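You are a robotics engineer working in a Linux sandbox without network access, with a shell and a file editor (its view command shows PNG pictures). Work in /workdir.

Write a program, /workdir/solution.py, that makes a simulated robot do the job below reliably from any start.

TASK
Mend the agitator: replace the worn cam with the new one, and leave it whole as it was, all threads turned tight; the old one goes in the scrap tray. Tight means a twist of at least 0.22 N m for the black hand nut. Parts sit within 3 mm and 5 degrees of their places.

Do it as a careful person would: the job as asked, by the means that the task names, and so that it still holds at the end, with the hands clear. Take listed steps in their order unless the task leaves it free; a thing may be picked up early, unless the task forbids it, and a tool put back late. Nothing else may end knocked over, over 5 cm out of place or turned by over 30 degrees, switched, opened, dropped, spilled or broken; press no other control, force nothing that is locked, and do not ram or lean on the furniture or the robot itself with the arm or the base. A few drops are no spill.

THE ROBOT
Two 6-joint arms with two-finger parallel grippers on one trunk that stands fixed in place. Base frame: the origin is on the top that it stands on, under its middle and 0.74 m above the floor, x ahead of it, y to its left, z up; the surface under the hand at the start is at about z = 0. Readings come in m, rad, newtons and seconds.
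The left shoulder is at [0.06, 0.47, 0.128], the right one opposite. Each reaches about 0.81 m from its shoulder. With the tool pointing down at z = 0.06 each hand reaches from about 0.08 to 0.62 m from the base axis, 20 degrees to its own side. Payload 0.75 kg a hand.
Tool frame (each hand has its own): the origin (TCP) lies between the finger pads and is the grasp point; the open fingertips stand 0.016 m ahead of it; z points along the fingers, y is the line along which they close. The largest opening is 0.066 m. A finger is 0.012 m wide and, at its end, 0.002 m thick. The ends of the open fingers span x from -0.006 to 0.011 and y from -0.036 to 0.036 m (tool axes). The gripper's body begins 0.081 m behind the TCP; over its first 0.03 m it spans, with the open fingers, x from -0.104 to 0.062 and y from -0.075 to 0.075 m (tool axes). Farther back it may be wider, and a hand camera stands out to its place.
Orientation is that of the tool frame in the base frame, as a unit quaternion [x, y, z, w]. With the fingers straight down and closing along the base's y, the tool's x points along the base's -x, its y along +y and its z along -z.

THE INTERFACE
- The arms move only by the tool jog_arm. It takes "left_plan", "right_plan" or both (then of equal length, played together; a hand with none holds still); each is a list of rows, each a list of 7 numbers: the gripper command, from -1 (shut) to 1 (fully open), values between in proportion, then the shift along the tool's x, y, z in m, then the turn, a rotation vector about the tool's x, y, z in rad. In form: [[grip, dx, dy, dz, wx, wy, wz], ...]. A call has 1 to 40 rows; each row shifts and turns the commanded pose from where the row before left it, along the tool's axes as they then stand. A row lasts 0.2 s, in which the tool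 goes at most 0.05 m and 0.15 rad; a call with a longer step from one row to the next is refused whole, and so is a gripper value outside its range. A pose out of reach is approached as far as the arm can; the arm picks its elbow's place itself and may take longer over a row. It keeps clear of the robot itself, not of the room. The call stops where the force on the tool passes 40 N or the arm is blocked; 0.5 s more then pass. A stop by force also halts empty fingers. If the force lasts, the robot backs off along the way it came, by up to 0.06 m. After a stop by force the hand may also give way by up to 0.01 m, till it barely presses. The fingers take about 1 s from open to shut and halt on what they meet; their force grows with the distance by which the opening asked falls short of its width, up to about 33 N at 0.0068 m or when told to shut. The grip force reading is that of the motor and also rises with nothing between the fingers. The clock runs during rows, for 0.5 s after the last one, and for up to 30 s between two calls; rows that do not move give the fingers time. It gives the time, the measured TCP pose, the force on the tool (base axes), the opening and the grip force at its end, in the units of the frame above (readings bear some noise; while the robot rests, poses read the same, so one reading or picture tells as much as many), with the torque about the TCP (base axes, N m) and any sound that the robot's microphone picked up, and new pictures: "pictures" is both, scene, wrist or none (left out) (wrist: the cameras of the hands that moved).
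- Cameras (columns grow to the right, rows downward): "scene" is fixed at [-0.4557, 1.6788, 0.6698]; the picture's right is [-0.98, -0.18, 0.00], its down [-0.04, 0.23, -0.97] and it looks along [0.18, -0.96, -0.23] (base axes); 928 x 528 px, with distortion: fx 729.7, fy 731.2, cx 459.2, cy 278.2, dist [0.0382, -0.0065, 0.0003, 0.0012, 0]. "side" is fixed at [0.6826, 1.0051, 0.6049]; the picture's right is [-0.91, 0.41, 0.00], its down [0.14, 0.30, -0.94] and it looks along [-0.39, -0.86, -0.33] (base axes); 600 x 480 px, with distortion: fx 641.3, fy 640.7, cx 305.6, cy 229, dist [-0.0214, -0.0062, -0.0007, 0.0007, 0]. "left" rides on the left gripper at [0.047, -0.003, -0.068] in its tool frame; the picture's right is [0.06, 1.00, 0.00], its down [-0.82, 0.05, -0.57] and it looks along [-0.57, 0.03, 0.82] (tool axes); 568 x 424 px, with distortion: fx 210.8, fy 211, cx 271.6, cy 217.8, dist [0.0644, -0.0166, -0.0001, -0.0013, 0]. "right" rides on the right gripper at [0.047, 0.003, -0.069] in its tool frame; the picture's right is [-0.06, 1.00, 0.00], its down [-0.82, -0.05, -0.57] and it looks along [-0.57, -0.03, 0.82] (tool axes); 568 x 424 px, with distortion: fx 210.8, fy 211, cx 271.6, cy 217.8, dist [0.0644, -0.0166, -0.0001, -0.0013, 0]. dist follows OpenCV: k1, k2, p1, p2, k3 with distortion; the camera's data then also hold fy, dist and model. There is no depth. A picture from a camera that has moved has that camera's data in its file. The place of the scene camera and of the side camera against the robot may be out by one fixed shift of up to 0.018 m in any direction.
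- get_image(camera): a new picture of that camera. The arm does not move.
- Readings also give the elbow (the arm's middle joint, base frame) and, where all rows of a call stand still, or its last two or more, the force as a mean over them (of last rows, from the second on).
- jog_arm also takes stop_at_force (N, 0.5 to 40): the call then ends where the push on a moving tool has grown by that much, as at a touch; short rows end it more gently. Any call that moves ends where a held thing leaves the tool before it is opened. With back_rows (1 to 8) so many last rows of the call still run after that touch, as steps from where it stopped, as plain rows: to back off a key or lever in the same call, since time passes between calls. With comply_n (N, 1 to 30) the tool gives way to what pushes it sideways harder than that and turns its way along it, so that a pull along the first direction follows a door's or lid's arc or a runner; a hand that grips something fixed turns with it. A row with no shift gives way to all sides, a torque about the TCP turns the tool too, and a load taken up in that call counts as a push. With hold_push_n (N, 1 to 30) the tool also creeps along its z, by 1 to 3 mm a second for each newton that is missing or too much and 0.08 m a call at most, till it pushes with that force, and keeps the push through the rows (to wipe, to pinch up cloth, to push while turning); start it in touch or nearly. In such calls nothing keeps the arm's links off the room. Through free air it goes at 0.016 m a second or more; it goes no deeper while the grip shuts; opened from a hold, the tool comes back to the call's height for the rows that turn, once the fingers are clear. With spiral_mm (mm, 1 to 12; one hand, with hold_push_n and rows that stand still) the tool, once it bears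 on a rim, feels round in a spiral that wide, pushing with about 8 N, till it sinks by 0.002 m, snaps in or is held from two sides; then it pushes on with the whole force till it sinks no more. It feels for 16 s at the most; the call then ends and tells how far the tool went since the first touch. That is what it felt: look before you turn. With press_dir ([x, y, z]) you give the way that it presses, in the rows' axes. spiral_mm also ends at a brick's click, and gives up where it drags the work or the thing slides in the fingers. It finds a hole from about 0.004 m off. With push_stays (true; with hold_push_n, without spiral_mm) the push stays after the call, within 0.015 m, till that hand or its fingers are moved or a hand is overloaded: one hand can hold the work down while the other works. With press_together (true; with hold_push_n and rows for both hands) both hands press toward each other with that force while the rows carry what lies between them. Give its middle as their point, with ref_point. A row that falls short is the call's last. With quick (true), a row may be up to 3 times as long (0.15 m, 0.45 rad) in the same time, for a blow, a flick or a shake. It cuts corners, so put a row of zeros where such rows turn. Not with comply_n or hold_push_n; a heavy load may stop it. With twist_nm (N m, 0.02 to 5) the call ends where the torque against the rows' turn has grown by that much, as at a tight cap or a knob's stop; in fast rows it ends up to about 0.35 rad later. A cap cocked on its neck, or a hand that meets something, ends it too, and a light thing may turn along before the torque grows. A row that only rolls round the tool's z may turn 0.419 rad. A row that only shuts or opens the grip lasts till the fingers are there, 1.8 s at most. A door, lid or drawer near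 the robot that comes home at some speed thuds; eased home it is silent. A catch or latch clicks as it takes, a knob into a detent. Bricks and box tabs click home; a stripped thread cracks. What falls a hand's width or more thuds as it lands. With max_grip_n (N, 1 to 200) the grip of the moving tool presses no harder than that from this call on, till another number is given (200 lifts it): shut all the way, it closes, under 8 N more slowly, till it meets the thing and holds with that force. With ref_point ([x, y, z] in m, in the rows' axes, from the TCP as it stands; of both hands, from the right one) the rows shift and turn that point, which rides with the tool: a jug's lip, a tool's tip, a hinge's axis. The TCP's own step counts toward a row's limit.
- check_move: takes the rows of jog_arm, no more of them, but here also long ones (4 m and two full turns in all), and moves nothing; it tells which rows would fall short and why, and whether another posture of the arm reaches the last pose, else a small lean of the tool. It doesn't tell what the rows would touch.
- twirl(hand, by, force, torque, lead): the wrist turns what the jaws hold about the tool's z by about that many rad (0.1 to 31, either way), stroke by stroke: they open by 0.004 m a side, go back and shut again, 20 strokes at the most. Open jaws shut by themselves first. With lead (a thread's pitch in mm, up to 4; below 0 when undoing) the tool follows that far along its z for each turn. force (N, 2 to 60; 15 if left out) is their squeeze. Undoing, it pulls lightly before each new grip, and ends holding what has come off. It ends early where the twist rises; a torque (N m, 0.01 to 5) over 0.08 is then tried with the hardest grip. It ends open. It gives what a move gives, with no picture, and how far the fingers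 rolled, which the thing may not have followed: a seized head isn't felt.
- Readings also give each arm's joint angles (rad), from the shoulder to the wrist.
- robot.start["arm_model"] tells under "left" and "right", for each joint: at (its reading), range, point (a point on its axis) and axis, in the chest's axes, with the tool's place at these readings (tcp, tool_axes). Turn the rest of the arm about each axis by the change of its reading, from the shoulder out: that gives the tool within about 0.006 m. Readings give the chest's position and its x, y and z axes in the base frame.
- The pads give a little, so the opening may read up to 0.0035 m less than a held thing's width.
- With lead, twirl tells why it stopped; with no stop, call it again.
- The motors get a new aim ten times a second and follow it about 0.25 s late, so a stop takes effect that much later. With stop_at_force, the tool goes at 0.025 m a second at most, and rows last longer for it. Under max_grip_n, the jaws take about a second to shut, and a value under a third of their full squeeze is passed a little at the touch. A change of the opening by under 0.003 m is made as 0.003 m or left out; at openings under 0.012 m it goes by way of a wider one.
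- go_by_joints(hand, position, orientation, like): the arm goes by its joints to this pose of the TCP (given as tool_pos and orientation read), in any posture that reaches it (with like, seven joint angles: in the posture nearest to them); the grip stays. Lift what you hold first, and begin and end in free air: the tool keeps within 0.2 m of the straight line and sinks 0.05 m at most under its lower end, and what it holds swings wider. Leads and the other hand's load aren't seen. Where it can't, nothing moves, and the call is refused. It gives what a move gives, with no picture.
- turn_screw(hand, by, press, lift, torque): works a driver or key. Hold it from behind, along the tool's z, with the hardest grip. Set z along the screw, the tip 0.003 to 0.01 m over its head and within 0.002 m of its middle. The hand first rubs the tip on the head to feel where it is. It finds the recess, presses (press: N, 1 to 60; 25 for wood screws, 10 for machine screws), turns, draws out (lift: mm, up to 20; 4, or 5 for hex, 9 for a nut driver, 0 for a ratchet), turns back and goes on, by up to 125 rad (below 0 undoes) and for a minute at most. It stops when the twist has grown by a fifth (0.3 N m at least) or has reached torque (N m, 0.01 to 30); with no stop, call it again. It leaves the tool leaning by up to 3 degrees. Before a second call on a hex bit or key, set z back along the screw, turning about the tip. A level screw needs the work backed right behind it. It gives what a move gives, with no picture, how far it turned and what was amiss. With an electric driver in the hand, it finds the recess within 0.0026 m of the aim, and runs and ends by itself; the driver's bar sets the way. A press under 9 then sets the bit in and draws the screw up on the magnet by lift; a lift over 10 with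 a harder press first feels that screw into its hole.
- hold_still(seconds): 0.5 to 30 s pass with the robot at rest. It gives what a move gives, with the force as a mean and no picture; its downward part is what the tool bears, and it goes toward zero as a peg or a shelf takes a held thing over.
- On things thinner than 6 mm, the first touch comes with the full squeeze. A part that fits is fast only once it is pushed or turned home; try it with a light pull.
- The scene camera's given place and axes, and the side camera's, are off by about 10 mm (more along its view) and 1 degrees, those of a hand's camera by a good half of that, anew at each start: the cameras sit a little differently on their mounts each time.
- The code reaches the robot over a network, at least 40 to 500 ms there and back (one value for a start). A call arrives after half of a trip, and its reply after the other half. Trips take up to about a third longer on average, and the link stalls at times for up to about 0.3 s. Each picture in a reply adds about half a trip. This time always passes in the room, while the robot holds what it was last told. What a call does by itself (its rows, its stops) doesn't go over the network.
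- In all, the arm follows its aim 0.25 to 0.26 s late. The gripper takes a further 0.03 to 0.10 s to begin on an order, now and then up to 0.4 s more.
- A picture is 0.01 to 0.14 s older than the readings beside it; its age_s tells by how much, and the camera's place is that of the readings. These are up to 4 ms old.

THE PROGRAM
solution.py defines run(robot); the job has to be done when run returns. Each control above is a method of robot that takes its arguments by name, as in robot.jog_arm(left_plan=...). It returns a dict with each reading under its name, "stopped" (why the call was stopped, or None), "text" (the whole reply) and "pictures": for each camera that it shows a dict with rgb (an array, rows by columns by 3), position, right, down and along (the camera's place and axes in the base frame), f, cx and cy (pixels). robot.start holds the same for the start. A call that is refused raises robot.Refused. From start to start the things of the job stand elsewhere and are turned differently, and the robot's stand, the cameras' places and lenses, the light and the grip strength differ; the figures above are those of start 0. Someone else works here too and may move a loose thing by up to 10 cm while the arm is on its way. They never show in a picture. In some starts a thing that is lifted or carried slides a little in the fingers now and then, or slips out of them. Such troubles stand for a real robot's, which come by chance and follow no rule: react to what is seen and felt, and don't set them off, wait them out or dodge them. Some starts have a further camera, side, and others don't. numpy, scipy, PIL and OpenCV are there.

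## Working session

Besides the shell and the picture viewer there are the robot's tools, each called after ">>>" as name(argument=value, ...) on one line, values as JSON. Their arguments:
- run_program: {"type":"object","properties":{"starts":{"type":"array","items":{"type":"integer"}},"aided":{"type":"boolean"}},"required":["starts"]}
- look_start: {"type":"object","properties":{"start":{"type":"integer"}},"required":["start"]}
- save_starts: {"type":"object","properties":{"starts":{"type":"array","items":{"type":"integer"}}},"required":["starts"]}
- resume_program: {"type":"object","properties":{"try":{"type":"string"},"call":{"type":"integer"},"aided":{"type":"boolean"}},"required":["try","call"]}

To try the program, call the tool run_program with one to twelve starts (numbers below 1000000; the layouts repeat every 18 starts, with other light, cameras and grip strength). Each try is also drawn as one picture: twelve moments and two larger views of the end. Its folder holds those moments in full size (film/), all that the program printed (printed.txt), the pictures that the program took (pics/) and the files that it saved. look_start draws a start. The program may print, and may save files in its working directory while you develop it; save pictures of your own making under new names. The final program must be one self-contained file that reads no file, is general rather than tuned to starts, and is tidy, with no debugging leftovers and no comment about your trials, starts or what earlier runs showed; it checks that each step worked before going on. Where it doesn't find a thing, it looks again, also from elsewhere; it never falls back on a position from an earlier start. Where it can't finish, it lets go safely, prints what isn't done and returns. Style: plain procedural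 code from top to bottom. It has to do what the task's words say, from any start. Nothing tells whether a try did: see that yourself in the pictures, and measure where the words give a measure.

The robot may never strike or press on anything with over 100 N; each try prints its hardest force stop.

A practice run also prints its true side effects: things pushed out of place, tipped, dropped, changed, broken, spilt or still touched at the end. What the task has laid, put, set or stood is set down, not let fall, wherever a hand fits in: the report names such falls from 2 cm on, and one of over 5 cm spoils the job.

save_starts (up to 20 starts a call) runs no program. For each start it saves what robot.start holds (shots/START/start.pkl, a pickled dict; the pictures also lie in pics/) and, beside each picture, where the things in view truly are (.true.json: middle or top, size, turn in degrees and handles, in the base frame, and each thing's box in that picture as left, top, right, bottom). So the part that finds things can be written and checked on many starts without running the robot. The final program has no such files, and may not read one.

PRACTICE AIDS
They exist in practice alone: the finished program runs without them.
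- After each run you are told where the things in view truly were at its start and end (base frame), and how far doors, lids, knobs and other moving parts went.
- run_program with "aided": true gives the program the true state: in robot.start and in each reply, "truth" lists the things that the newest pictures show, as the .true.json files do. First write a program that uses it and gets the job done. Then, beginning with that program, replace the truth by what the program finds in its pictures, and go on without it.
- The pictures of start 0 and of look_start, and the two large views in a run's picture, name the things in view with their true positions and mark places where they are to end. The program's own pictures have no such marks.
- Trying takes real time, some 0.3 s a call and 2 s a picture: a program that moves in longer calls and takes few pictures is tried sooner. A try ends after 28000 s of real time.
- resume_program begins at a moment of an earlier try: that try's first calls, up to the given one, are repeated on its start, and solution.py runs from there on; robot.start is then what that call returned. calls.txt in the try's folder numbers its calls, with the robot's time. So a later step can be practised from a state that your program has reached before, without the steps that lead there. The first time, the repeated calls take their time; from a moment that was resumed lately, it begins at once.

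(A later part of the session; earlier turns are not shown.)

```bash
cd /workdir && cat src/a_base.py
```

```text
"""Mend the agitator: strip it down to the worn cam, fit the new cam and build it up again.

Everything is measured with the hand cameras. Their mounts are found from the outline of the
fingers, and the joints' errors from a few views of the agitator. Lengths are in metres.
"""
import cv2
import numpy as np
from scipy.ndimage import binary_fill_holes, map_coordinates
from scipy.optimize import least_squares
from scipy.spatial.transform import Rotation

HANDS = ('left', 'right')
OTHER = {'left': 'right', 'right': 'left'}
SIDE = {'left': 1.0, 'right': -1.0}
UP = np.array([0.0, 0.0, 1.0])
DOWN = np.diag([-1.0, 1.0, -1.0])
OPENING = 0.066

# Three straight edges of a finger's outline, as pairs of points in tool axes, for a shut hand.
FINGER_EDGES = np.array([[[8.80, 2.41, 15.5], [17.00, 20.46, -25.6]],
                         [[6.99, -0.16, 17.0], [-5.44, 0.30, 16.8]],
                         [[-2.21, 0.29, 14.0], [-25.31, 6.71, -48.9]]]) / 1000

# Round things as (radius, foot, top, bore), at their heights in the whole agitator.
DISC = (0.09, 0.0, 0.0033, 0.0)
AUGER = (0.026, 0.055, 0.125, 0.0)
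POST = (0.0117, 0.125, 0.155, 0.0)
POST_TOP = (0.0096, 0.155, 0.157, 0.0)
THREAD = (0.004, 0.157, 0.176, 0.0)
PIN = (0.0031, 0.176, 0.191, 0.0)
PARTS = {
    'worn cam': (0.021, 0.125, 0.147, 0.0121),
    'new cam': (0.021, 0.125, 0.147, 0.0121),
    'ring': (0.024, 0.147, 0.159, 0.0121),
    'nut': (0.017, 0.159, 0.180, 0.0041),
    'cap': (0.028, 0.181, 0.221, 0.0255),
}
# A dog of the new cam: how far it reaches out, by the angle from its middle.
DOG_SHAPE = (np.radians([-18.5, -4.2, 6.9, 14.8, 18.2]), [0.021, 0.0233, 0.0267, 0.0261, 0.021])
DOG_RADIUS = 0.026
DOG_TOP = 0.019
CAP_HOLE = (0.0033, 0.012)
STUD_TOP = 0.192
PITCH = 0.00125
TIGHT = 0.45
TRAY_FLOOR = 0.005
CREAM = np.array([192.0, 186.0, 170.0])
MAP_STEP = 0.003
TRIES = 5

S = {}


class Trouble(Exception):
    """A step did not work."""


# ---------------------------------------------------------------- small geometry

def rot(vector):
    return Rotation.from_rotvec(vector).as_matrix()


def rotvec(matrix):
    return Rotation.from_matrix(matrix).as_rotvec()


def unit(v):
    v = np.asarray(v, float)
    return v / np.maximum(np.linalg.norm(v, axis=-1, keepdims=True), 1e-12)


def wrap(angle, period=2 * np.pi):
    return (angle + period / 2) % period - period / 2


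def heading(angle):
    return np.array([np.cos(angle), np.sin(angle), 0.0])


def at_height(point, z):
    return np.array([point[0], point[1], z])


def turn_between(a, b):
    """The smallest rotation that takes direction a to direction b."""
    axis = np.cross(a, b)
    return rot(unit(axis) * np.arctan2(np.linalg.norm(axis), np.dot(a, b)))


def joined(edges):
    return tuple(np.vstack(column) for column in zip(*edges))


def only(edge, keep):
    return tuple(column[keep] for column in edge)


def tool_axes(yaw, tilt=0.0):
    """Fingers down, camera looking toward yaw; tilt swings the fingers out that way."""
    return rot(UP * yaw) @ rot([0.0, -tilt, 0.0]) @ DOWN


def yaw_of(axes):
    return np.arctan2(-axes[0, 1], axes[1, 1])


# ---------------------------------------------------------------- the arms

def shoulder(hand):
    return np.array(S['model'][hand]['point'][1]) + S['chest']


def bearing(hand, point):
    d = np.asarray(point)[:2] - shoulder(hand)[:2]
    return np.arctan2(d[1], d[0])


def reach_to(hand, points):
    return np.linalg.norm(np.asarray(points)[..., :2] - shoulder(hand)[:2], axis=-1)


def forward(hand, q):
    """Tool position, tool axes and Jacobian at the six joint angles q."""
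    model = S['model'][hand]
    turn, shift, axes, points = np.eye(3), np.zeros(3), [], []
    for angle, i in zip(q, (0, 1, 3, 4, 5, 6)):
        axis, point = turn @ unit(model['axis'][i]), turn @ model['point'][i] + shift
        step = rot(axis * (angle - model['at'][i]))
        turn, shift = step @ turn, step @ (shift - point) + point
        axes.append(axis)
        points.append(point)
    tcp = turn @ model['tcp'] + shift
    axes = np.array(axes)
    jacobian = np.vstack([np.cross(axes, tcp - np.array(points)).T, axes.T])
    return tcp + S['chest'], turn @ np.array(model['tool_axes']).T, jacobian


def joints(hand):
    return np.delete(S['reply'][hand + '_joint angles'], 2)


def inverse(hand, position, axes):
    """The joint angles for a pose, with the forearm the usual way up."""
    q = joints(hand)
    for _ in range(30):
        p, R, J = forward(hand, q)
        miss = np.r_[position - p, rotvec(axes @ R.T)]
        if np.linalg.norm(miss) < 2e-4:
            break
        step = J.T @ np.linalg.solve(J @ J.T + 1e-4 * np.eye(6), miss)
        q = q + step * min(1.0, 0.3 / np.abs(step).max())
        q[2] = max(q[2], 0.3)
    if np.cos(q[3]) < 0:
        q[3:] = q[3] + np.pi, -q[4], q[5] + np.pi
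    return wrap(q)


def arm_error(jacobian, error):
    """Shift and turn from the read pose to the true one: joint offsets, sag, and the hand's length and skew."""
    offsets = error[:6].copy()
    offsets[1] += error[6] * (jacobian[2, 1] + 0.5)
    offsets[2] += error[7] * (jacobian[2, 2] + 0.3)
    twist = jacobian @ offsets
    pitch, along = jacobian[3:, 4], jacobian[3:, 5]
    return twist[:3] + error[8] * along, rot(twist[3:] + error[9] * np.cross(pitch, along))


def read_pose(hand):
    reply = S['reply']
    return np.array(reply[hand + '_tool_pos']), Rotation.from_quat(reply[hand + '_orientation']).as_matrix()


def pose(hand):
    """Where the tool truly is."""
    p, R = read_pose(hand)
    shift, turn = arm_error(forward(hand, joints(hand))[2], S['error'][hand])
    return p + shift, turn @ R


def as_read(hand, position, axes):
    """What the readings will say when the tool is truly at this pose."""
    p, R = position, axes
    for _ in range(2):
        shift, turn = arm_error(forward(hand, inverse(hand, p, R))[2], S['error'][hand])
        p, R = position - shift, turn.T @ axes
    return p, R


def stretch(hand, position, axes):
    """Distance from the shoulder to the wrist; the arm is straight at 0.606."""
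    return np.linalg.norm(position - 0.2 * axes[:, 2] - shoulder(hand))


def tilt_to_reach(hand, position, yaw):
    for tilt in np.radians(np.arange(0, 60, 2)):
        if stretch(hand, position, tool_axes(yaw, tilt)) < 0.583:
            break
    return tilt


def call(name, **arguments):
    try:
        reply = getattr(S['robot'], name)(**arguments)
    except S['robot'].Refused as refusal:
        raise Trouble(f'the robot refused a move: {refusal}')
    if 'left_tool_pos' in reply:
        S['reply'] = reply
    dev_call(name, arguments, reply)  # dev
    return reply


def jog(hand, rows, **options):
    """Play rows of shift and turn; raises Trouble if a part is lost or the arm is stopped unasked."""
    rows = [[S['grip'][hand]] + [float(v) for v in row] for row in rows]
    for i in range(0, len(rows), 40):
        reply = call('jog_arm', **{hand + '_plan': rows[i:i + 40]}, **options)
        held = S['held'].get(hand)
        if held and (grip_width(hand) < held['width'] - 0.008 or 'left the' in (reply['stopped'] or '')):
            S['place'][held['name']] = at_height(pose(hand)[0], 0.0)
            del S['held'][hand]
            raise Trouble(f"the {held['name']} slipped out of the fingers")
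        if reply['stopped'] and not options:
            raise Trouble(f"the {hand} arm was stopped: {reply['stopped']}")
        if reply['stopped']:
            break
    return reply


def rows_between(start, end, step=0.03, least=1):
    (p0, R0), (p1, R1) = start, end
    turn = rotvec(R0.T @ R1)
    n = int(max(least, np.ceil(np.linalg.norm(p1 - p0) / step), np.ceil(np.linalg.norm(turn) / 0.14)))
    return [np.r_[(R0 @ rot(turn * i / n)).T @ (p1 - p0), turn] / n for i in range(n)]


def move(hand, *poses, step=0.03, **options):
    """Go through true poses in straight lines."""
    rows, last = [], read_pose(hand)
    for position, axes in poses:
        aim = as_read(hand, np.asarray(position, float), axes)
        rows += rows_between(last, aim, step)
        last = aim
    return jog(hand, rows, **options)


def swing(hand, position, axes):
    """Go to a true pose by the joints, as is needed where the wrist passes through its straight posture."""
    p, R = as_read(hand, position, axes)
    like = np.array(S['reply'][hand + '_joint angles']) * [1, 1, 1, 1, 0, 0, 0]
    reply = call('go_by_joints', hand=hand, position=p.tolist(), like=like.tolist(),
                 orientation=Rotation.from_matrix(R).as_quat().tolist())
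    if reply['stopped']:
        raise Trouble(f"the {hand} arm was stopped: {reply['stopped']}")


def shift(hand, vector, step=0.02, **options):
    p, R = pose(hand)
    return move(hand, (p + vector, R), step=step, **options)


def settle(hand, position, axes):
    """Come to a true pose in spite of the joints' friction.

    Each try backs off upward and returns with the remaining error added, so that every joint
    arrives from the side that going further down needs.
    """
    for attempt in range(3):
        p, R = pose(hand)
        miss, twist = position - p, rotvec(axes @ R.T)
        note('     settle', miss * 1e3, np.degrees(twist))  # dev
        if attempt and np.linalg.norm(miss * [1, 1, 0.4]) < 0.0012 and np.linalg.norm(twist) < 0.018:
            return
        q = joints(hand)
        p0, R0, J = forward(hand, q)
        away = J.T @ np.linalg.solve(J @ J.T + 1e-4 * np.eye(6), np.r_[0.012 * UP, 0, 0, 0])
        away = np.copysign(np.maximum(np.abs(away), [0.016, 0.04, 0.05, 0.02, 0.0, 0.03]),
                           away + [0.006, 0.0, -0.02, 0.008, 0.0, 0.012])
        away[2] += max(0.0, 0.008 - J[2] @ away) / J[2, 2]
        away[4] = -(J[3:, :3] @ away[:3]) @ J[3:, 4]
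        p1, R1, _ = forward(hand, q + away)
        end = p0 + miss, rot(twist) @ R0
        near = end[0] + 0.25 * (p1 - p0), rot(0.25 * rotvec(R1 @ R0.T)) @ end[1]
        far = p1 + miss, rot(twist) @ R1
        rows = rows_between((p0, R0), far, least=2) + rows_between(far, near, least=2)
        jog(hand, rows + rows_between(near, end, least=2) + [np.zeros(6)])


def set_grip(hand, width, force=None):
    """Open the fingers to a width, or shut them (width 0) with a force."""
    S['grip'][hand] = float(np.clip(2 * width / OPENING - 1, -1, 1))
    options = {} if force is None else {'max_grip_n': force}
    jog(hand, [np.zeros(6)], **options)
    return grip_width(hand)


def grip_width(hand):
    return S['reply'][hand + '_grip_width']


# ---------------------------------------------------------------- the hand cameras

def project(pic, points):
    X = (points - pic['eye']) @ pic['axes']
    depth = np.maximum(X[..., 2], 1e-4)
    x, y = X[..., 0] / depth, X[..., 1] / depth
    k1, k2, p1, p2, k3 = pic['dist']
    r2 = np.minimum(x * x + y * y, 3.6)
    k = 1 + r2 * (k1 + r2 * (k2 + r2 * k3))
    return np.stack([pic['f'] * (x * k + 2 * p1 * x * y + p2 * (r2 + 2 * x * x)) + pic['cx'],
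                     pic['fy'] * (y * k + p1 * (r2 + 2 * y * y) + 2 * p2 * x * y) + pic['cy']], -1)


def rays(pic, pixels):
    pixels = np.asarray(pixels, float)
    x = xd = (pixels[..., 0] - pic['cx']) / pic['f']
    y = yd = (pixels[..., 1] - pic['cy']) / pic['fy']
    k1, k2, p1, p2, k3 = pic['dist']
    for _ in range(8):
        r2 = np.minimum(x * x + y * y, 3.6)
        k = 1 + r2 * (k1 + r2 * (k2 + r2 * k3))
        x, y = (xd - 2 * p1 * x * y - p2 * (r2 + 2 * x * x)) / k, (yd - p1 * (r2 + 2 * y * y) - 2 * p2 * x * y) / k
    return unit(np.stack([x, y, np.ones_like(x)], -1) @ pic['axes'].T)


def on_plane(pic, pixels, z):
    d = rays(pic, pixels)
    return pic['eye'] + d * (z - pic['eye'][2]) / np.minimum(d[..., 2:], -1e-3)


def given_camera(raw):
    u, _, vt = np.linalg.svd(np.array([raw['right'], raw['down'], raw['along']]).T)
    return np.array(raw['position']), u @ vt


def aim_picture(pic, error=None):
    """Set the picture's true tool and camera pose from the readings and the calibration."""
    hand = pic['hand']
    shift, turn = arm_error(pic['jacobian'], S['error'][hand] if error is None else error)
    p, R = pic['read'][0] + shift, turn @ pic['read'][1]
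    pic['tool'] = p, R
    pic['eye'], pic['axes'] = p + R @ S['mount'][hand][0], R @ S['mount'][hand][1]
    return pic


def take_in(hand, raw):
    eye, axes = given_camera(raw)
    offset, turn = S['given mount'][hand]
    R = axes @ turn.T
    pic = {key: raw[key] for key in ('f', 'cx', 'cy')}
    pic.update(hand=hand, fy=raw.get('fy', raw['f']), dist=raw.get('dist', np.zeros(5)),
               rgb=(raw['rgb'] * S['balance'][hand]).astype(np.float32), width=grip_width(hand),
               read=(eye - R @ offset, R), jacobian=forward(hand, joints(hand))[2])
    return aim_picture(pic)


def photo(hand):
    pic = take_in(hand, call('get_image', camera=hand)['pictures'][hand])
    dev_photo(pic)  # dev
    return pic


def in_tool_axes(pic, mount):
    return dict(pic, eye=mount[0], axes=mount[1])


def finger_edge(width, edge, side, along):
    a, b = FINGER_EDGES[edge]
    return (a + np.outer(along, b - a) + [0, width / 2, 0]) * [1, side, 1]


def finger_mask(pic):
    """True where the hand's own fingers hide the view."""
    if 'fingers' not in pic:
        rows, columns = pic['rgb'].shape[:2]
        view = in_tool_axes(pic, S['mount'][pic['hand']])
        mask = np.zeros((rows, columns), np.uint8)
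        for side in (-1, 1):
            rim = np.vstack([finger_edge(pic['width'], 0, side, np.linspace(1, 0, 6)),
                             finger_edge(pic['width'], 2, side, np.linspace(0, 1.15, 8))])
            rim = project(view, rim)
            far = columns / 2 + side * columns
            corners = [[rim[-1, 0], 2 * rows], [far, 2 * rows], [far, rim[0, 1] - 10]]
            cv2.fillPoly(mask, [np.vstack([rim, corners]).round().astype(np.int32)], 1)
        pic['fingers'] = cv2.dilate(mask, np.ones((7, 7))) > 0
    return pic['fingers']


def edge_normals(pic, points, tangents, outward):
    pixels = project(pic, points)
    t = unit(project(pic, points + 1e-4 * tangents) - pixels)
    normals = np.stack([t[:, 1], -t[:, 0]], 1)
    inward = ((project(pic, points + 1e-4 * outward) - pixels) * normals).sum(1) < 0
    return pixels, np.where(inward[:, None], -normals, normals)


def find_edges(image, pixels, normals, reach):
    """Along each normal, where a grey image falls or a colour image changes most, and by how much."""
    s = np.arange(-reach - 1, reach + 1.01, 0.5)
    t = np.stack([-normals[:, 1], normals[:, 0]], 1)
    profile = 0
    for offset in (-1, 0, 1):
        P = (pixels + offset * t)[:, None] + s[None, :, None] * normals[:, None]
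        profile = profile + sample(image, P) / 3
    fall, s = profile[:, :-4] - profile[:, 4:], s[2:-2]
    if image.ndim == 3:
        fall = np.linalg.norm(fall, axis=2) * 8 / np.sqrt(profile.mean((1, 2)) + 10)[:, None]
    k = np.clip(np.argmax(fall * (1 - 0.3 * (s / reach) ** 2), 1), 1, len(s) - 2)
    a, b, c = (fall[np.arange(len(k)), k + j] for j in (-1, 0, 1))
    place = s[k] + 0.5 * np.clip(0.5 * (a - c) / np.minimum(a - 2 * b + c, -1e-6), -1, 1)
    return pixels + place[:, None] * normals, b


def sample(image, pixels):
    if image.ndim == 3:
        return np.stack([sample(image[..., i], pixels) for i in range(3)], -1)
    return map_coordinates(image, [pixels[..., 1], pixels[..., 0]], order=1, mode='nearest')


def inside(pic, pixels, margin=3):
    rows, columns = pic['rgb'].shape[:2]
    return ((pixels >= margin) & (pixels <= np.array([columns, rows]) - 1 - margin)).all(-1)


def lookup(image, pixels):
    ij = np.clip(np.round(pixels), 0, np.array(image.shape[1::-1]) - 1).astype(int)
    return image[ij[..., 1], ij[..., 0]]


def finger_outline(width):
    """Points on the fingers' outline, with its direction and the way out of the finger."""
    pieces = []
    for side in (-1, 1):
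        for edge, along in enumerate((np.linspace(0.08, 1, 22), np.linspace(0.25, 0.75, 5), np.linspace(0.05, 1, 30))):
            X = finger_edge(width, edge, side, along)
            pieces.append((X, 0 * X + unit(X[-1] - X[0]), 0 * X + ([1, 0, 0.3] if edge == 0 else [0, -side, 0])))
    return joined(pieces)


def calibrate_mount(hand, pics):
    """Find where the camera truly sits on the hand from the outline of the open fingers."""
    offset, turn = S['given mount'][hand]
    darkness = [-100 * np.log(pic['rgb'].mean(2) + 15) for pic in pics]
    spread = np.array([0.005, 0.005, 0.006, 0.008, 0.008, 0.008])
    points, tangents, outward = finger_outline(OPENING)

    def view(x):
        return in_tool_axes(pics[0], (offset + x[:3], rot(x[3:]) @ turn))

    def misfit(x):
        return np.r_[((project(view(x), X) - found) * normals).sum(1), 0.3 * x / spread]

    always_dark = cv2.blur(np.min(darkness, 0), (3, 3))
    grid = np.mgrid[-24:25:2, -24:25:2, -30:31:3].reshape(3, -1, 1).transpose(1, 2, 0) / 1000
    within, without = (lookup(always_dark, project(view(np.zeros(6)), (points + depth * outward)[::2] - grid))
                       for depth in (-0.0015, 0.0015))
    x = np.r_[grid[np.argmax(np.minimum(within - without, 80).sum(1)), 0], 0, 0, 0]
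    for reach in (12, 8, 4, 2):
        pixels, across = edge_normals(view(x), points, tangents, outward)
        seen = []
        for image in darkness:
            edges, strength = find_edges(image, pixels, across, reach)
            seen.append(only((points, edges, across), (strength > 25) & inside(pics[0], edges)))
        X, found, normals = joined(seen)
        fit = least_squares(misfit, x, loss='cauchy', f_scale=max(0.3, reach / 6), x_scale=spread)
        x = fit.x
    note('mount', hand, x[:3] * 1e3, np.degrees(x[3:]), np.median(np.abs(fit.fun)), len(X) / len(pics))  # dev
    if np.median(np.abs(fit.fun)) > 0.5 or len(X) < 65 * len(pics):
        return False
    S['mount'][hand] = view(x)['eye'], view(x)['axes']
    return True


def begin(robot):
    start = robot.start
    S.clear()
    S.update(robot=robot, reply=start, model=start['arm_model'], chest=np.array(start['chest position']))
    S.update({key: {} for key in ('grip', 'error', 'given mount', 'mount', 'balance', 'held', 'stack', 'place')})
    for hand in HANDS:
        p, R = read_pose(hand)
        eye, axes = given_camera(start['pictures'][hand])
        S['grip'][hand] = S['balance'][hand] = 1.0
        S['error'][hand] = np.zeros(10)
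        S['given mount'][hand] = S['mount'][hand] = R.T @ (eye - p), R.T @ axes
```

```bash
cd /workdir && cat src/d_hands.py
```

```text
# ---------------------------------------------------------------- careful moves along an axis

PINCH = np.array([0.0, 0.0, 0.01])
PINCH_HEIGHT = {'cap': 0.016, 'nut': 0.016, 'ring': 0.014, 'worn cam': 0.016, 'new cam': 0.016}
GRIP_FORCE = {'cap': 200, 'nut': 200, 'ring': 25, 'worn cam': 25, 'new cam': 25}
CLEAR = STUD_TOP + 0.009


def along(hand, point, line):
    """How high a point of the tool is on a line, and the way across from it to the line."""
    p, R = pose(hand)
    way, up = line['position'] - p - R @ point, line['axes'][:, 2]
    return -way @ up, way - (way @ up) * up


def nudge(hand, point, line, rise, steer=True):
    """One step along a line. The wrist, which has the least friction, steers the point onto it."""
    R = pose(hand)[1]
    wrist = np.array([0.0, 0.0, 0.2])
    lever, across = point + wrist, along(hand, point, line)[1] @ R
    turn = 0.8 * steer * np.cross(lever, np.clip(across, -0.005, 0.005)) / (lever @ lever) * [1, 1, 0]
    jog(hand, [np.r_[np.cross(turn, wrist) + rise * line['axes'][:, 2] @ R, turn]])


def creep(hand, point, line, height, step=0.005, steer_above=0.0):
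    """Slide a point of the tool to a height on a line, unless it is held back; gives the height reached.

    The arm is soft, so how far it lags behind its orders tells how hard it presses or pulls.
    """
    now = along(hand, point, line)[0]
    sense, lag = np.sign(height - now), 0.0
    while sense * (height - now) > 0.0015 and lag < (0.026 if sense > 0 else 0.005):
        asked, before = min(step, 0.7 * abs(height - now) + 0.0005 + lag), now
        nudge(hand, point, line, sense * asked, now > steer_above)
        now = along(hand, point, line)[0]
        went = sense * (now - before)
        lag = 0.0 if went > 0.6 * asked else lag + asked - went
        dev_creep(hand, point, line, lag)  # dev
    return now


def through(hand, point, line):
    """The line moved across so that it passes through a point of the tool."""
    return dict(line, position=line['position'] - along(hand, point, line)[1])


def hover(hand, point, place, axes):
    """Bring a point of the tool to a place, ready for going down."""
    position = place - axes @ point
    if np.linalg.norm(position - pose(hand)[0]) > 0.004:
        move(hand, (position, axes))
    settle(hand, position, axes)


def rolled(hand):
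    """How far the hand is rolled about its own z; the two arms count this joint opposite ways."""
    q = joints(hand)
    _, R, J = forward(hand, q)
    return q[5] * np.sign(J[3:, 5] @ R[:, 2])


def roll(hand, angle, rise=0.0, step=0.4, **options):
    turn = angle - rolled(hand)
    n = max(1, int(np.ceil(abs(turn) / step)))
    return jog(hand, [[0, 0, -rise / n, 0, 0, turn / n]] * n, **options)


def roll_to_yaw(hand, yaw):
    for _ in range(2):
        roll(hand, rolled(hand) - wrap(yaw - yaw_of(pose(hand)[1])), step=0.2)


# ---------------------------------------------------------------- room for the hand

# The open hand and the wrist as balls: x, y, z in tool axes, and radius. The fingertips come first.
HAND_BALLS = np.array([[2, 35, 10, 5], [2, -35, 10, 5], [0, 44, -22, 13], [0, -44, -22, 13], [0, 53, -62, 18],
                       [0, -53, -62, 18], [0, 52, -98, 24], [0, -52, -98, 24], [-84, 0, -98, 22], [-42, 0, -100, 24],
                       [40, 0, -98, 24], [0, 0, -150, 40], [0, 0, -200, 45], [0, 0, -240, 40]]) / 1000
LEANS = np.radians(np.arange(-35, 51, 5))
YAWS = np.radians(np.arange(-165, 166, 15))


def obstacles(hand, name):
    """What stands on the table besides this part, as upright cylinders: middle, radius and top."""
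    foot = S['stack'][hand]['position']
    parked = [(place, PARTS[part][0], PARTS[part][2] - PARTS[part][1])
              for part, place in S['place'].items() if part not in [name, *S['on']]]
    return parked + [(foot, 0.027, STUD_TOP), (foot, 0.055, 0.05), (foot, DISC[0], 0.008), (np.zeros(3), 0.05, 1.0),
                     (shoulder(hand), 0.09, 0.03), (shoulder(hand), 0.05, 0.2)]


def clearance(hand, name, position, axes):
    """How near the hand comes to anything as it goes down to this pose."""
    balls, sizes = position + HAND_BALLS[:, :3] @ axes.T, HAND_BALLS[:, 3]
    gaps = [(balls[:, 2] - sizes - 0.003)[2:]]
    for middle, radius, top in obstacles(hand, name):
        beside = np.linalg.norm((balls - middle)[:, :2], axis=1) - radius
        gaps.append(np.hypot(np.maximum(beside, 0), np.maximum(balls[:, 2] - top, 0)) - sizes)
    return np.concatenate(gaps).min()


def at_ease(hand, position, axes):
    """Whether the arm takes this pose well clear of its limits and of a straight wrist."""
    q = inverse(hand, position, axes)
    return (np.linalg.norm(forward(hand, q)[0] - position) < 0.002
            and q[1] > -1.7 and 0.5 < q[2] < 2.9 and abs(q[3]) < 1.2 and 0.45 < q[4] < 2.1 and abs(q[5]) < 2.8)


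def choose_axes(hand, name, place, point, choices):
    """Of some (cost, yaw, lean), the cheapest with room for bringing a point of the tool to a place.

    Reaching out behind both the place and the agitator, where the leaflet leans back, costs extra.
    """
    rated, limit = [], max(place[0] + 0.04, S['stack'][hand]['position'][0] + 0.12)
    for cost, yaw, lean in choices:
        axes = tool_axes(yaw, lean)
        x, _, z = (place + (HAND_BALLS[:, :3] - point) @ axes.T).T
        behind = np.max(x + HAND_BALLS[:, 3] - limit - 0.65 * z, initial=0.0)
        rated.append((cost + 20 * behind + 0.05 * abs(wrap(yaw - bearing(hand, place))), axes))
    for _, axes in sorted(rated, key=lambda choice: choice[0]):
        if clearance(hand, name, place - axes @ point, axes) > 0.002 and at_ease(hand, place - axes @ point, axes):
            return axes
    raise Trouble(f'there is no room for the hand at the {name}')


def lean_to_leave(up):
    """For a part whose top points along up in the tool's axes: a cost, and the best lean for setting it down.

    Upright costs nothing; where the hand cannot lean that far, the part should at least rest on a side or an end.
    """
    wanted = np.arctan2(-up[0], -up[2])
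    leans = np.r_[np.clip(wanted, LEANS[0], LEANS[-1]), LEANS]
    off = np.abs(wrap(wanted - leans))
    return min(zip(off + 2 * np.abs(wrap(off, np.pi / 2)), leans))


# ---------------------------------------------------------------- taking and leaving parts

def tilt_for(hand, name):
    """How far the hand has to lean to take a part over the stud; the nut needs an upright hand."""
    place = at_height(S['stack'][hand]['position'], 0.25 if name == 'cap' else 0.23)
    return 0.0 if name == 'nut' else tilt_to_reach(hand, place, bearing(hand, place))


def grip_axes(line, yaw, tilt):
    return turn_between(UP, line['axes'][:, 2]) @ tool_axes(yaw, tilt)


def shut_on(hand, name, underside, up):
    """Shut the fingers on a part and note how it lies in them."""
    width = set_grip(hand, 0.0, GRIP_FORCE[name])
    show(hand, 'shut', name, 'base')  # dev
    if not -0.0045 < width - 2 * PARTS[name][0] < (0.0105 if 'cam' in name else 0.002):
        raise Trouble(f'the fingers did not close on the {name}')
    p, R = pose(hand)
    S['held'][hand] = dict(name=name, width=width, offset=(underside - p) @ R * [1, 0, 1], up=up @ R)


def open_from(hand, name):
    """Open the fingers till they are just clear of a part."""
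    held = S['held'].pop(hand, None)
    set_grip(hand, (held['width'] if held else 2 * PARTS[name][0]) + 0.014)


def see_held(hand, pic):
    """Measure how the part lies in the fingers now; it may have slid or swung between them."""
    held = S['held'][hand]
    p, R = pic['tool']

    def possible(fit):
        axis = np.linspace(fit['position'], axis_at(fit, fit['solid'][2]), 9)
        return (np.linalg.norm(axis - p - R @ PINCH, axis=1).min() < 0.015
                and (held['name'] != 'cap' or hole_contrast(pic, fit, CAP_HOLE[1]) > 0.3))

    def search(swings, span, rises):
        return best_of(find_part(pic, held['name'], p + R @ held['offset'], span,
                                 turn_between(UP, R @ rot([0, swung, 0]) @ held['up']), rises, 0.1, possible)
                       for swung in swings)

    for _ in range(3):
        fit, before = search([0.0], 0.012, np.linspace(-0.006, 0.006, 5)), held['up']
        if fit is None or fit['share'] < 0.58:
            other = search(np.radians([-45, -30, -15, 0, 15, 30, 45]), 0.025, np.linspace(-0.016, 0.008, 7))
            if fit is None or (other and merit(other) > 1.4 * merit(fit)):
                fit = other
        if fit is None:
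            raise Trouble(f"the {held['name']} does not lie well in the fingers")
        held.update(offset=(fit['position'] - p) @ R, up=fit['axes'][:, 2] @ R)
        if np.linalg.norm(held['up'] - before) < 0.06:
            break
    note('held', held['name'], held['offset'] * 1e3, np.degrees(held['up'][:2]), fit['share'], fit['count'], fit['colour'])  # dev
    return dict(fit, solid=(max(fit['solid'][0], DOG_RADIUS * (held['name'] == 'new cam')), *fit['solid'][1:]))


def carry_axes(hand, yaw, up=UP):
    """The tool's axes that stand the held part upright."""
    held_up = S['held'][hand]['up']
    axes = tool_axes(yaw, np.arctan2(-held_up[0], -held_up[2]))
    return turn_between(axes @ held_up, up) @ axes


def carry_pose(hand, underside, yaw=None):
    axes = carry_axes(hand, bearing(hand, underside) if yaw is None else yaw)
    return underside - axes @ S['held'][hand]['offset'], axes


def before_stack(hand):
    """A point on the way between the agitator's top and the table."""
    foot = S['stack'][hand]['position']
    return at_height(foot, CLEAR) - 0.08 * heading(bearing(hand, foot))


def line_up_over_stack(hand, tilt):
    """Bring the open hand over the agitator's axis."""
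    stack, height = look_at_stack(hand), PARTS['cap'][2] + 0.017 if 'cap' in S['on'] else CLEAR + 0.013
    for tries in range(4):
        hover(hand, PINCH, axis_at(stack, height), grip_axes(stack, bearing(hand, stack['position']), tilt))
        stack = fit_stack(photo(hand), S['on'], stack['position']) or look_at_stack(hand)
        S['stack'][hand] = stack
        dev_stack(hand, stack)  # dev
        if np.linalg.norm(along(hand, PINCH, stack)[1]) < 0.0025 + 0.0005 * tries:
            return stack
    raise Trouble('the hand did not come to rest over the agitator')


def reach_down(hand, line, height):
    if creep(hand, PINCH, line, height, step=0.007) > height + 0.003:
        raise Trouble('the fingers met something on their way down')


def take_off(hand, name):
    """Take the uppermost part off the agitator."""
    stack, foot = line_up_over_stack(hand, tilt_for(hand, name)), PARTS[name][1]
    reach_down(hand, stack, foot + PINCH_HEIGHT[name])
    if name == 'nut':
        foot = unscrew(hand, stack)
    else:
        shut_on(hand, name, axis_at(stack, foot), stack['axes'][:, 2])
    point = S['held'][hand]['offset']
    line = through(hand, point, stack)
    if name == 'cap':
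        creep(hand, point, line, foot + 0.009, steer_above=1.0)
    if creep(hand, point, line, CLEAR, step=0.007) < CLEAR - 0.004:
        raise Trouble(f'the {name} did not come off')
    S['on'].remove(name)
    roll(hand, 0.0)
    move(hand, carry_pose(hand, before_stack(hand)))
    see_held(hand, photo(hand))


def pick_axes(hand, name, fit):
    """The hand's axes for taking an upright part, or None where it has no room. The new cam is taken between its dogs."""
    line, yaw = upright(fit['position']), bearing(hand, fit['position'])
    if name == 'new cam':
        yaw += wrap(fit['dogs'] + np.pi / 4 - yaw, np.pi / 2)
    axes = grip_axes(line, yaw, tilt_for(hand, name))
    position = axis_at(line, PINCH_HEIGHT[name]) - axes @ PINCH
    return axes if clearance(hand, name, position, axes) > -0.004 and 0.15 < reach_to(hand, position) < 0.56 else None


def pick_up(hand, name):
    """Take a part that stands on the table or in a tray."""
    fit = look_for_part(hand, name)
    for tries in range(4):
        axes = pick_axes(hand, name, fit)
        if axes is None:
            raise Trouble(f'there is no room for the hand at the {name}')
        hover(hand, PINCH, fit['position'] + 0.06 * UP, axes)
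        fit = see_part(hand, name, fit['position'], 0.03) or look_for_part(hand, name)
        line = upright(fit['position'])
        height, across = along(hand, PINCH, line)
        if np.linalg.norm(across) < 0.003 + 0.0005 * tries and height < 0.08:
            break
    else:
        raise Trouble(f'the hand did not come to rest over the {name}')
    reach_down(hand, line, PINCH_HEIGHT[name])
    shut_on(hand, name, line['position'], UP)
    S['spots'].append(line['position'])
    shift(hand, 0.07 * UP, step=0.015)
    see_held(hand, photo(hand))


def set_down(hand, spot):
    """Set the held part down on a spot, as nearly upright as can be, and let go; gives the way its top points."""
    held, line = S['held'][hand], upright(spot)
    name, (r, foot, top, _) = held['name'], PARTS[held['name']]
    lean = lean_to_leave(held['up'])[1]
    vertical, half = tool_axes(0.0, lean)[2], (top - foot) / 2 * held['up']
    point = held['offset'] + half - vertical * (abs(half @ vertical) + r * abs(np.cross(held['up'], vertical)[1]))
    axes = choose_axes(hand, name, spot, point, [(0.0, bearing(hand, spot) + yaw, lean) for yaw in YAWS])
    position = spot - axes @ point
    note('leave', name, np.degrees([wrap(yaw_of(axes) - bearing(hand, spot)), lean]), axes @ held['up'])  # dev
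    move(hand, (at_height(position, max(pose(hand)[0][2], 0.12)), axes), (position + 0.05 * UP, axes))
    move(hand, (position + 0.025 * UP, axes), step=0.01)
    for _ in range(3):
        shift(hand, -(along(hand, point, line)[0] + 0.012) * UP, step=0.005, stop_at_force=4)
        note('set down', along(hand, point, line)[0] * 1e3)  # dev
        if along(hand, point, line)[0] < 0.006:
            break
    if along(hand, point, line)[0] > 0.018:
        raise Trouble(f'something is in the way of the {name}')
    S['place'][name] = spot
    open_from(hand, name)
    shift(hand, 0.07 * UP, step=0.015)
    set_grip(hand, OPENING)
    return axes @ held['up']


def check_standing(hand, name):
    fit = see_part(hand, name, S['place'][name], 0.04)
    if fit is None:
        raise Trouble(f'the {name} does not stand where it was put')
    S['place'][name] = fit['position']


def park(hand):
    """Stand the held part on the next free place of the table."""
    if not S['spots']:
        raise Trouble('there is no free place on the table')
    return set_down(hand, S['spots'].pop(0))


def lay_in_tray(hand, tray):
    """Set the held part down in the scrap tray, after a look that the tray is still there."""
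    move(hand, carry_pose(hand, at_height(tray, CLEAR)), carry_pose(hand, tray + 0.1 * UP))
    pic = photo(hand)
    points, bare, dark = table_map(pic, tray, TRAY_FLOOR, see_held(hand, pic))
    near = np.linalg.norm(points - tray, axis=2) < 0.045
    note('over tray', bare[near].sum(), dark[near].sum(), near.sum())  # dev
    if bare[near].sum() > 0.3 * dark[near].sum():
        raise Trouble('the scrap tray is no longer where it was')
    set_down(hand, tray)


def line_up_part(hand):
    """Bring the held part over the stud, upright on the agitator's axis."""
    held, stack = S['held'][hand], S['stack'][hand]
    p, R = pose(hand)
    move(hand, carry_pose(hand, at_height(p, max(0.12, p[2] - 0.025)), yaw_of(R)), carry_pose(hand, before_stack(hand)))
    seen = None
    for tries in range(6):
        pic = photo(hand)
        cover = see_held(hand, pic)
        fit = fit_foot(pic, stack, cover) if held['name'] == 'cap' else fit_stack(pic, S['on'], stack['position'], cover)
        dev_stack(hand, fit)  # dev
        seen = fit or seen
        if tries and not seen:
            raise Trouble('the agitator is no longer where it was')
        stack = S['stack'][hand] = seen or stack
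        height, across = along(hand, held['offset'], stack)
        lean = np.linalg.norm(np.cross(pose(hand)[1] @ held['up'], stack['axes'][:, 2]))
        note('line up', height * 1e3, across * 1e3, np.degrees(lean))  # dev
        patience = 1 + 0.4 * max(0, tries - 1)
        if np.linalg.norm(across) < 0.002 * patience and lean < 0.025 * patience and height > STUD_TOP + 0.003:
            return stack
        hover(hand, held['offset'], axis_at(stack, CLEAR + 0.002),
              carry_axes(hand, bearing(hand, stack['position']), stack['axes'][:, 2]))
    raise Trouble(f"the {held['name']} could not be lined up with the stud")


def put_on(hand, name):
    """Lower the held part onto the agitator, make it fast and check that it sits."""
    stack, seat = line_up_part(hand), PARTS[name][1]
    point = S['held'][hand]['offset']
    mouth = STUD_TOP if name in ('nut', 'cap') else POST_TOP[2]
    entered = THREAD_START + 0.006 if name == 'nut' else seat + 0.005
    for _ in range(2):
        nudge(hand, point, stack, 0.0)
    creep(hand, point, stack, mouth + 0.004)
    height = creep(hand, point, stack, seat - 0.003, step=0.003, steer_above=mouth - 0.002)
    if height > entered:
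        press(hand, stack, 10, spiral_mm=4)
        height = along(hand, point, stack)[0]
    note('put on', name, height * 1e3, tr(name, 'base'))  # dev
    if height > entered:
        raise Trouble(f'the {name} did not go onto the agitator')
    if name == 'cap':
        press_home(hand, stack)
    open_from(hand, name)
    S['on'].append(name)
    if name == 'nut':
        screw_on(hand, stack, height)
    leave_stack(hand, name, stack)


def see_on_stack(hand, name):
    """Look from where the hand is for a part at its place on the agitator."""
    stack = S['stack'][hand]
    return find_part(photo(hand), name, axis_at(stack, PARTS[name][1]), 0.012, stack['axes'], (0.0, 0.008))


def leave_stack(hand, name, stack):
    """Draw the hand off a part and check that it sits in its place."""
    creep(hand, PINCH, through(hand, PINCH, stack), max(CLEAR + 0.013, PARTS[name][2] + 0.017), step=0.012)
    roll(hand, 0.0)
    set_grip(hand, OPENING)
    fit = see_on_stack(hand, name)
    if fit is None:
        raise Trouble(f'the {name} is not seen in its place')
    note('seated', name, (fit['position'] - axis_at(stack, PARTS[name][1])) * 1e3, np.degrees(fit['axes'][:2, 2]), fit['share'], tr(name, 'base'))  # dev
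    if (fit['position'] - stack['position']) @ stack['axes'][:, 2] > PARTS[name][1] + 0.002:
        raise Trouble(f'the {name} stands too high')


# ---------------------------------------------------------------- parts that have fallen

def take_fallen(hand, name, fit, tops):
    """Take a part across its width, with the lean that will turn it best; tops are the ways its top may point."""
    axis, place = fit['axes'][:, 2], middle_of(fit)
    if abs(axis[2]) < 0.95:
        yaws = np.arctan2(axis[1], axis[0]) + np.array([0, np.pi])
    elif name == 'new cam':
        yaws = fit['dogs'] + np.pi / 4 + np.pi / 2 * np.arange(4)
    else:
        yaws = bearing(hand, place) + YAWS

    def result(axes):
        return min((lean_to_leave(top @ axes)[0], tuple(top)) for top in tops)

    raised = max(0.0, 0.018 - place[2]) * UP
    choices = [(result(tool_axes(yaw, lean))[0] + 0.3 * abs(lean), yaw, lean) for yaw in yaws for lean in LEANS]
    axes = choose_axes(hand, name, place + raised, PINCH, choices)
    note('take fallen', np.degrees([wrap(yaw_of(axes) - bearing(hand, place)), np.arctan2(-axes[2, 0], -axes[2, 2])]), result(axes))  # dev
    move(hand, (at_height(place - axes @ PINCH, 0.25), axes))
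    hover(hand, PINCH, place + 0.055 * UP, axes)
    closer = see_part(hand, name, at_height(place, 0.0), 0.03, find_fallen)
    if closer and np.linalg.norm(middle_of(closer) - place) < 0.012:
        place = middle_of(closer)
    reach_down(hand, upright(at_height(place, 0.0)), max(place[2], 0.018))
    top = np.array(result(axes)[1])
    shut_on(hand, name, place - fit['solid'][2] / 2 * top, top)
    p, R = pose(hand)
    move(hand, (at_height(p, 0.1), R), (at_height(p, 0.25), R), view_pose(hand, p, 0.0, 0.25))


def stand_up(hand, name):
    """Find a part that may have fallen, and turn it by quarters till it stands upright with room about it."""
    left_as = np.zeros(3)
    for _ in range(6):
        fit = look_for_part(hand, name, find_fallen)
        top = fit['axes'][:, 2]
        if top[2] > 0.985 and pick_axes(hand, name, fit) is not None:
            return
        if name in ('cap', 'new cam') and abs(top[2]) > 0.7:
            tops = [top]
        elif name in ('cap', 'new cam') and abs(top @ left_as) > 0.5:
            tops = [top * np.sign(top @ left_as)]
        else:
            tops = [top, -top]
        S['spots'] = free_spots(hand)
        take_fallen(hand, name, fit, tops)
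        left_as = park(hand)
        shift(hand, 0.1 * UP)
    raise Trouble(f'the {name} could not be stood upright')


# ---------------------------------------------------------------- the nut and the cap

ROLL_END = 2.85
THREAD_START = 0.167
STROKE_RISE = ROLL_END * PITCH / np.pi


def regrip_nut(hand, stack, height, angle):
    """Open, roll the hand back to an angle and take the nut, whose underside is at a height."""
    open_from(hand, 'nut')
    roll(hand, angle)
    for _ in range(3):
        now, across = along(hand, PINCH, stack)
        rise = height + PINCH_HEIGHT['nut'] - now
        if abs(rise) < 0.0015 and np.linalg.norm(across) < 0.0008:
            break
        nudge(hand, PINCH, stack, np.clip(rise, -0.004, 0.004))
    shut_on(hand, 'nut', axis_at(stack, height), stack['axes'][:, 2])


def twist(hand):
    """The torque with which the hand is screwing in."""
    return -np.array(S['reply'][hand + '_torque']) @ pose(hand)[1][:, 2]


def unscrew(hand, stack):
    """Undo the nut stroke by stroke till it follows a light pull; gives its height then."""
    height = PARTS['nut'][1]
    for stroke in range(16):
        regrip_nut(hand, stack, height, ROLL_END)
        if stroke == 0:
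            roll(hand, ROLL_END - 0.8, step=0.2)
        roll(hand, -ROLL_END, STROKE_RISE)
        height = min(height + STROKE_RISE, THREAD_START)
        if height > THREAD_START - 0.0005:
            before = along(hand, PINCH, stack)[0]
            nudge(hand, PINCH, stack, 0.013, False)
            note('pull', (along(hand, PINCH, stack)[0] - before) * 1e3, S['reply'][hand + '_force'], tr('nut'))  # dev
            if along(hand, PINCH, stack)[0] > before + 0.003:
                return height
            nudge(hand, PINCH, stack, -0.013, False)
    raise Trouble('the nut did not come loose')


def screw_on(hand, stack, height):
    """Run the nut down its thread and turn it tight."""
    for stroke in range(16):
        regrip_nut(hand, stack, height, -ROLL_END)
        if stroke == 0:
            nudge(hand, PINCH, stack, -0.003, False)
        roll(hand, -ROLL_END + 0.2)
        reply = roll(hand, ROLL_END, -STROKE_RISE, step=0.25 if stroke < 5 else 0.08, twist_nm=0.2)
        height = max(height - STROKE_RISE, PARTS['nut'][1])
        note('stroke', stroke, rolled(hand), twist(hand), tr('nut', 'base'))  # dev
        if reply['stopped'] and tighten(hand):
            open_from(hand, 'nut')
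            return
    raise Trouble('the nut did not get tight')


def tighten(hand):
    """Turn on in small steps till the twist is well over what is asked."""
    for _ in range(40):
        note('tighten', rolled(hand), twist(hand))  # dev
        if twist(hand) > TIGHT:
            return True
        if rolled(hand) > ROLL_END:
            break
        jog(hand, [[0, 0, 0, 0, 0, 0.03]])
    return False


def press(hand, stack, force, **options):
    down = -stack['axes'][:, 2] @ pose(hand)[1]
    return jog(hand, [np.zeros(6)] * 8, hold_push_n=force, press_dir=down.tolist(), **options)


def press_home(hand, stack):
    """Press the cap down till it snaps in."""
    for force in (16, 23, 30, 30):
        reply = press(hand, stack, force)
        note('press', force, along(hand, S['held'][hand]['offset'], stack)[0] * 1e3, S['reply'][hand + '_force'], tr('cap', 'base'))  # dev
        if 'snap' in reply['text'] or 'click' in reply['text']:
            return
    raise Trouble('the cap did not snap in')


# ---------------------------------------------------------------- the helping hand

def hold_agitator(hand):
    """Take the auger from the side and press the agitator onto the table."""
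    grip = axis_at(look_at_stack(hand), 0.105)
    yaw = bearing(hand, grip)
    axes = tool_axes(yaw, np.radians(85))
    ahead = axes[:, 2]
    S['holding'] = hand
    move(hand, (at_height(grip, 0.25) - 0.13 * ahead, tool_axes(yaw, np.radians(20))))
    swing(hand, grip - 0.11 * ahead + 0.07 * UP, axes)
    move(hand, (grip - 0.07 * ahead + 0.03 * UP, axes))
    settle(hand, grip - 0.05 * ahead + 0.015 * UP, axes)
    move(hand, (grip - 0.025 * ahead + 0.007 * UP, axes), step=0.01)
    move(hand, (grip, axes), step=0.01)
    width = set_grip(hand, 0.0, 200)
    show(hand, 'hold')  # dev
    if abs(width - 0.049) > 0.005:
        raise Trouble('the fingers did not close on the auger')
    down = -(UP + 0.15 * heading(yaw)) @ pose(hand)[1]
    jog(hand, [np.zeros(6)] * 8, hold_push_n=15, press_dir=unit(down).tolist(), push_stays=True)
    S['pressing'] = True
    show(hand, 'pressed')  # dev


def let_go_of_agitator():
    hand = S['holding']
    if not hand:
        return
    if S['pressing']:
        S['pressing'] = False
        shift(hand, 0.024 * UP + 0.005 * pose(hand)[1][:, 2], step=0.008)
    show(hand, 'eased')  # dev
    set_grip(hand, OPENING)
    show(hand, 'opened', 'base', 'scrap')  # dev
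    p, R = pose(hand)
    move(hand, (p - 0.03 * R[:, 2] + 0.025 * UP, R), (p - 0.1 * R[:, 2] + 0.07 * UP, R), step=0.02)
    S['holding'] = None
    go_to_rest(hand)
```

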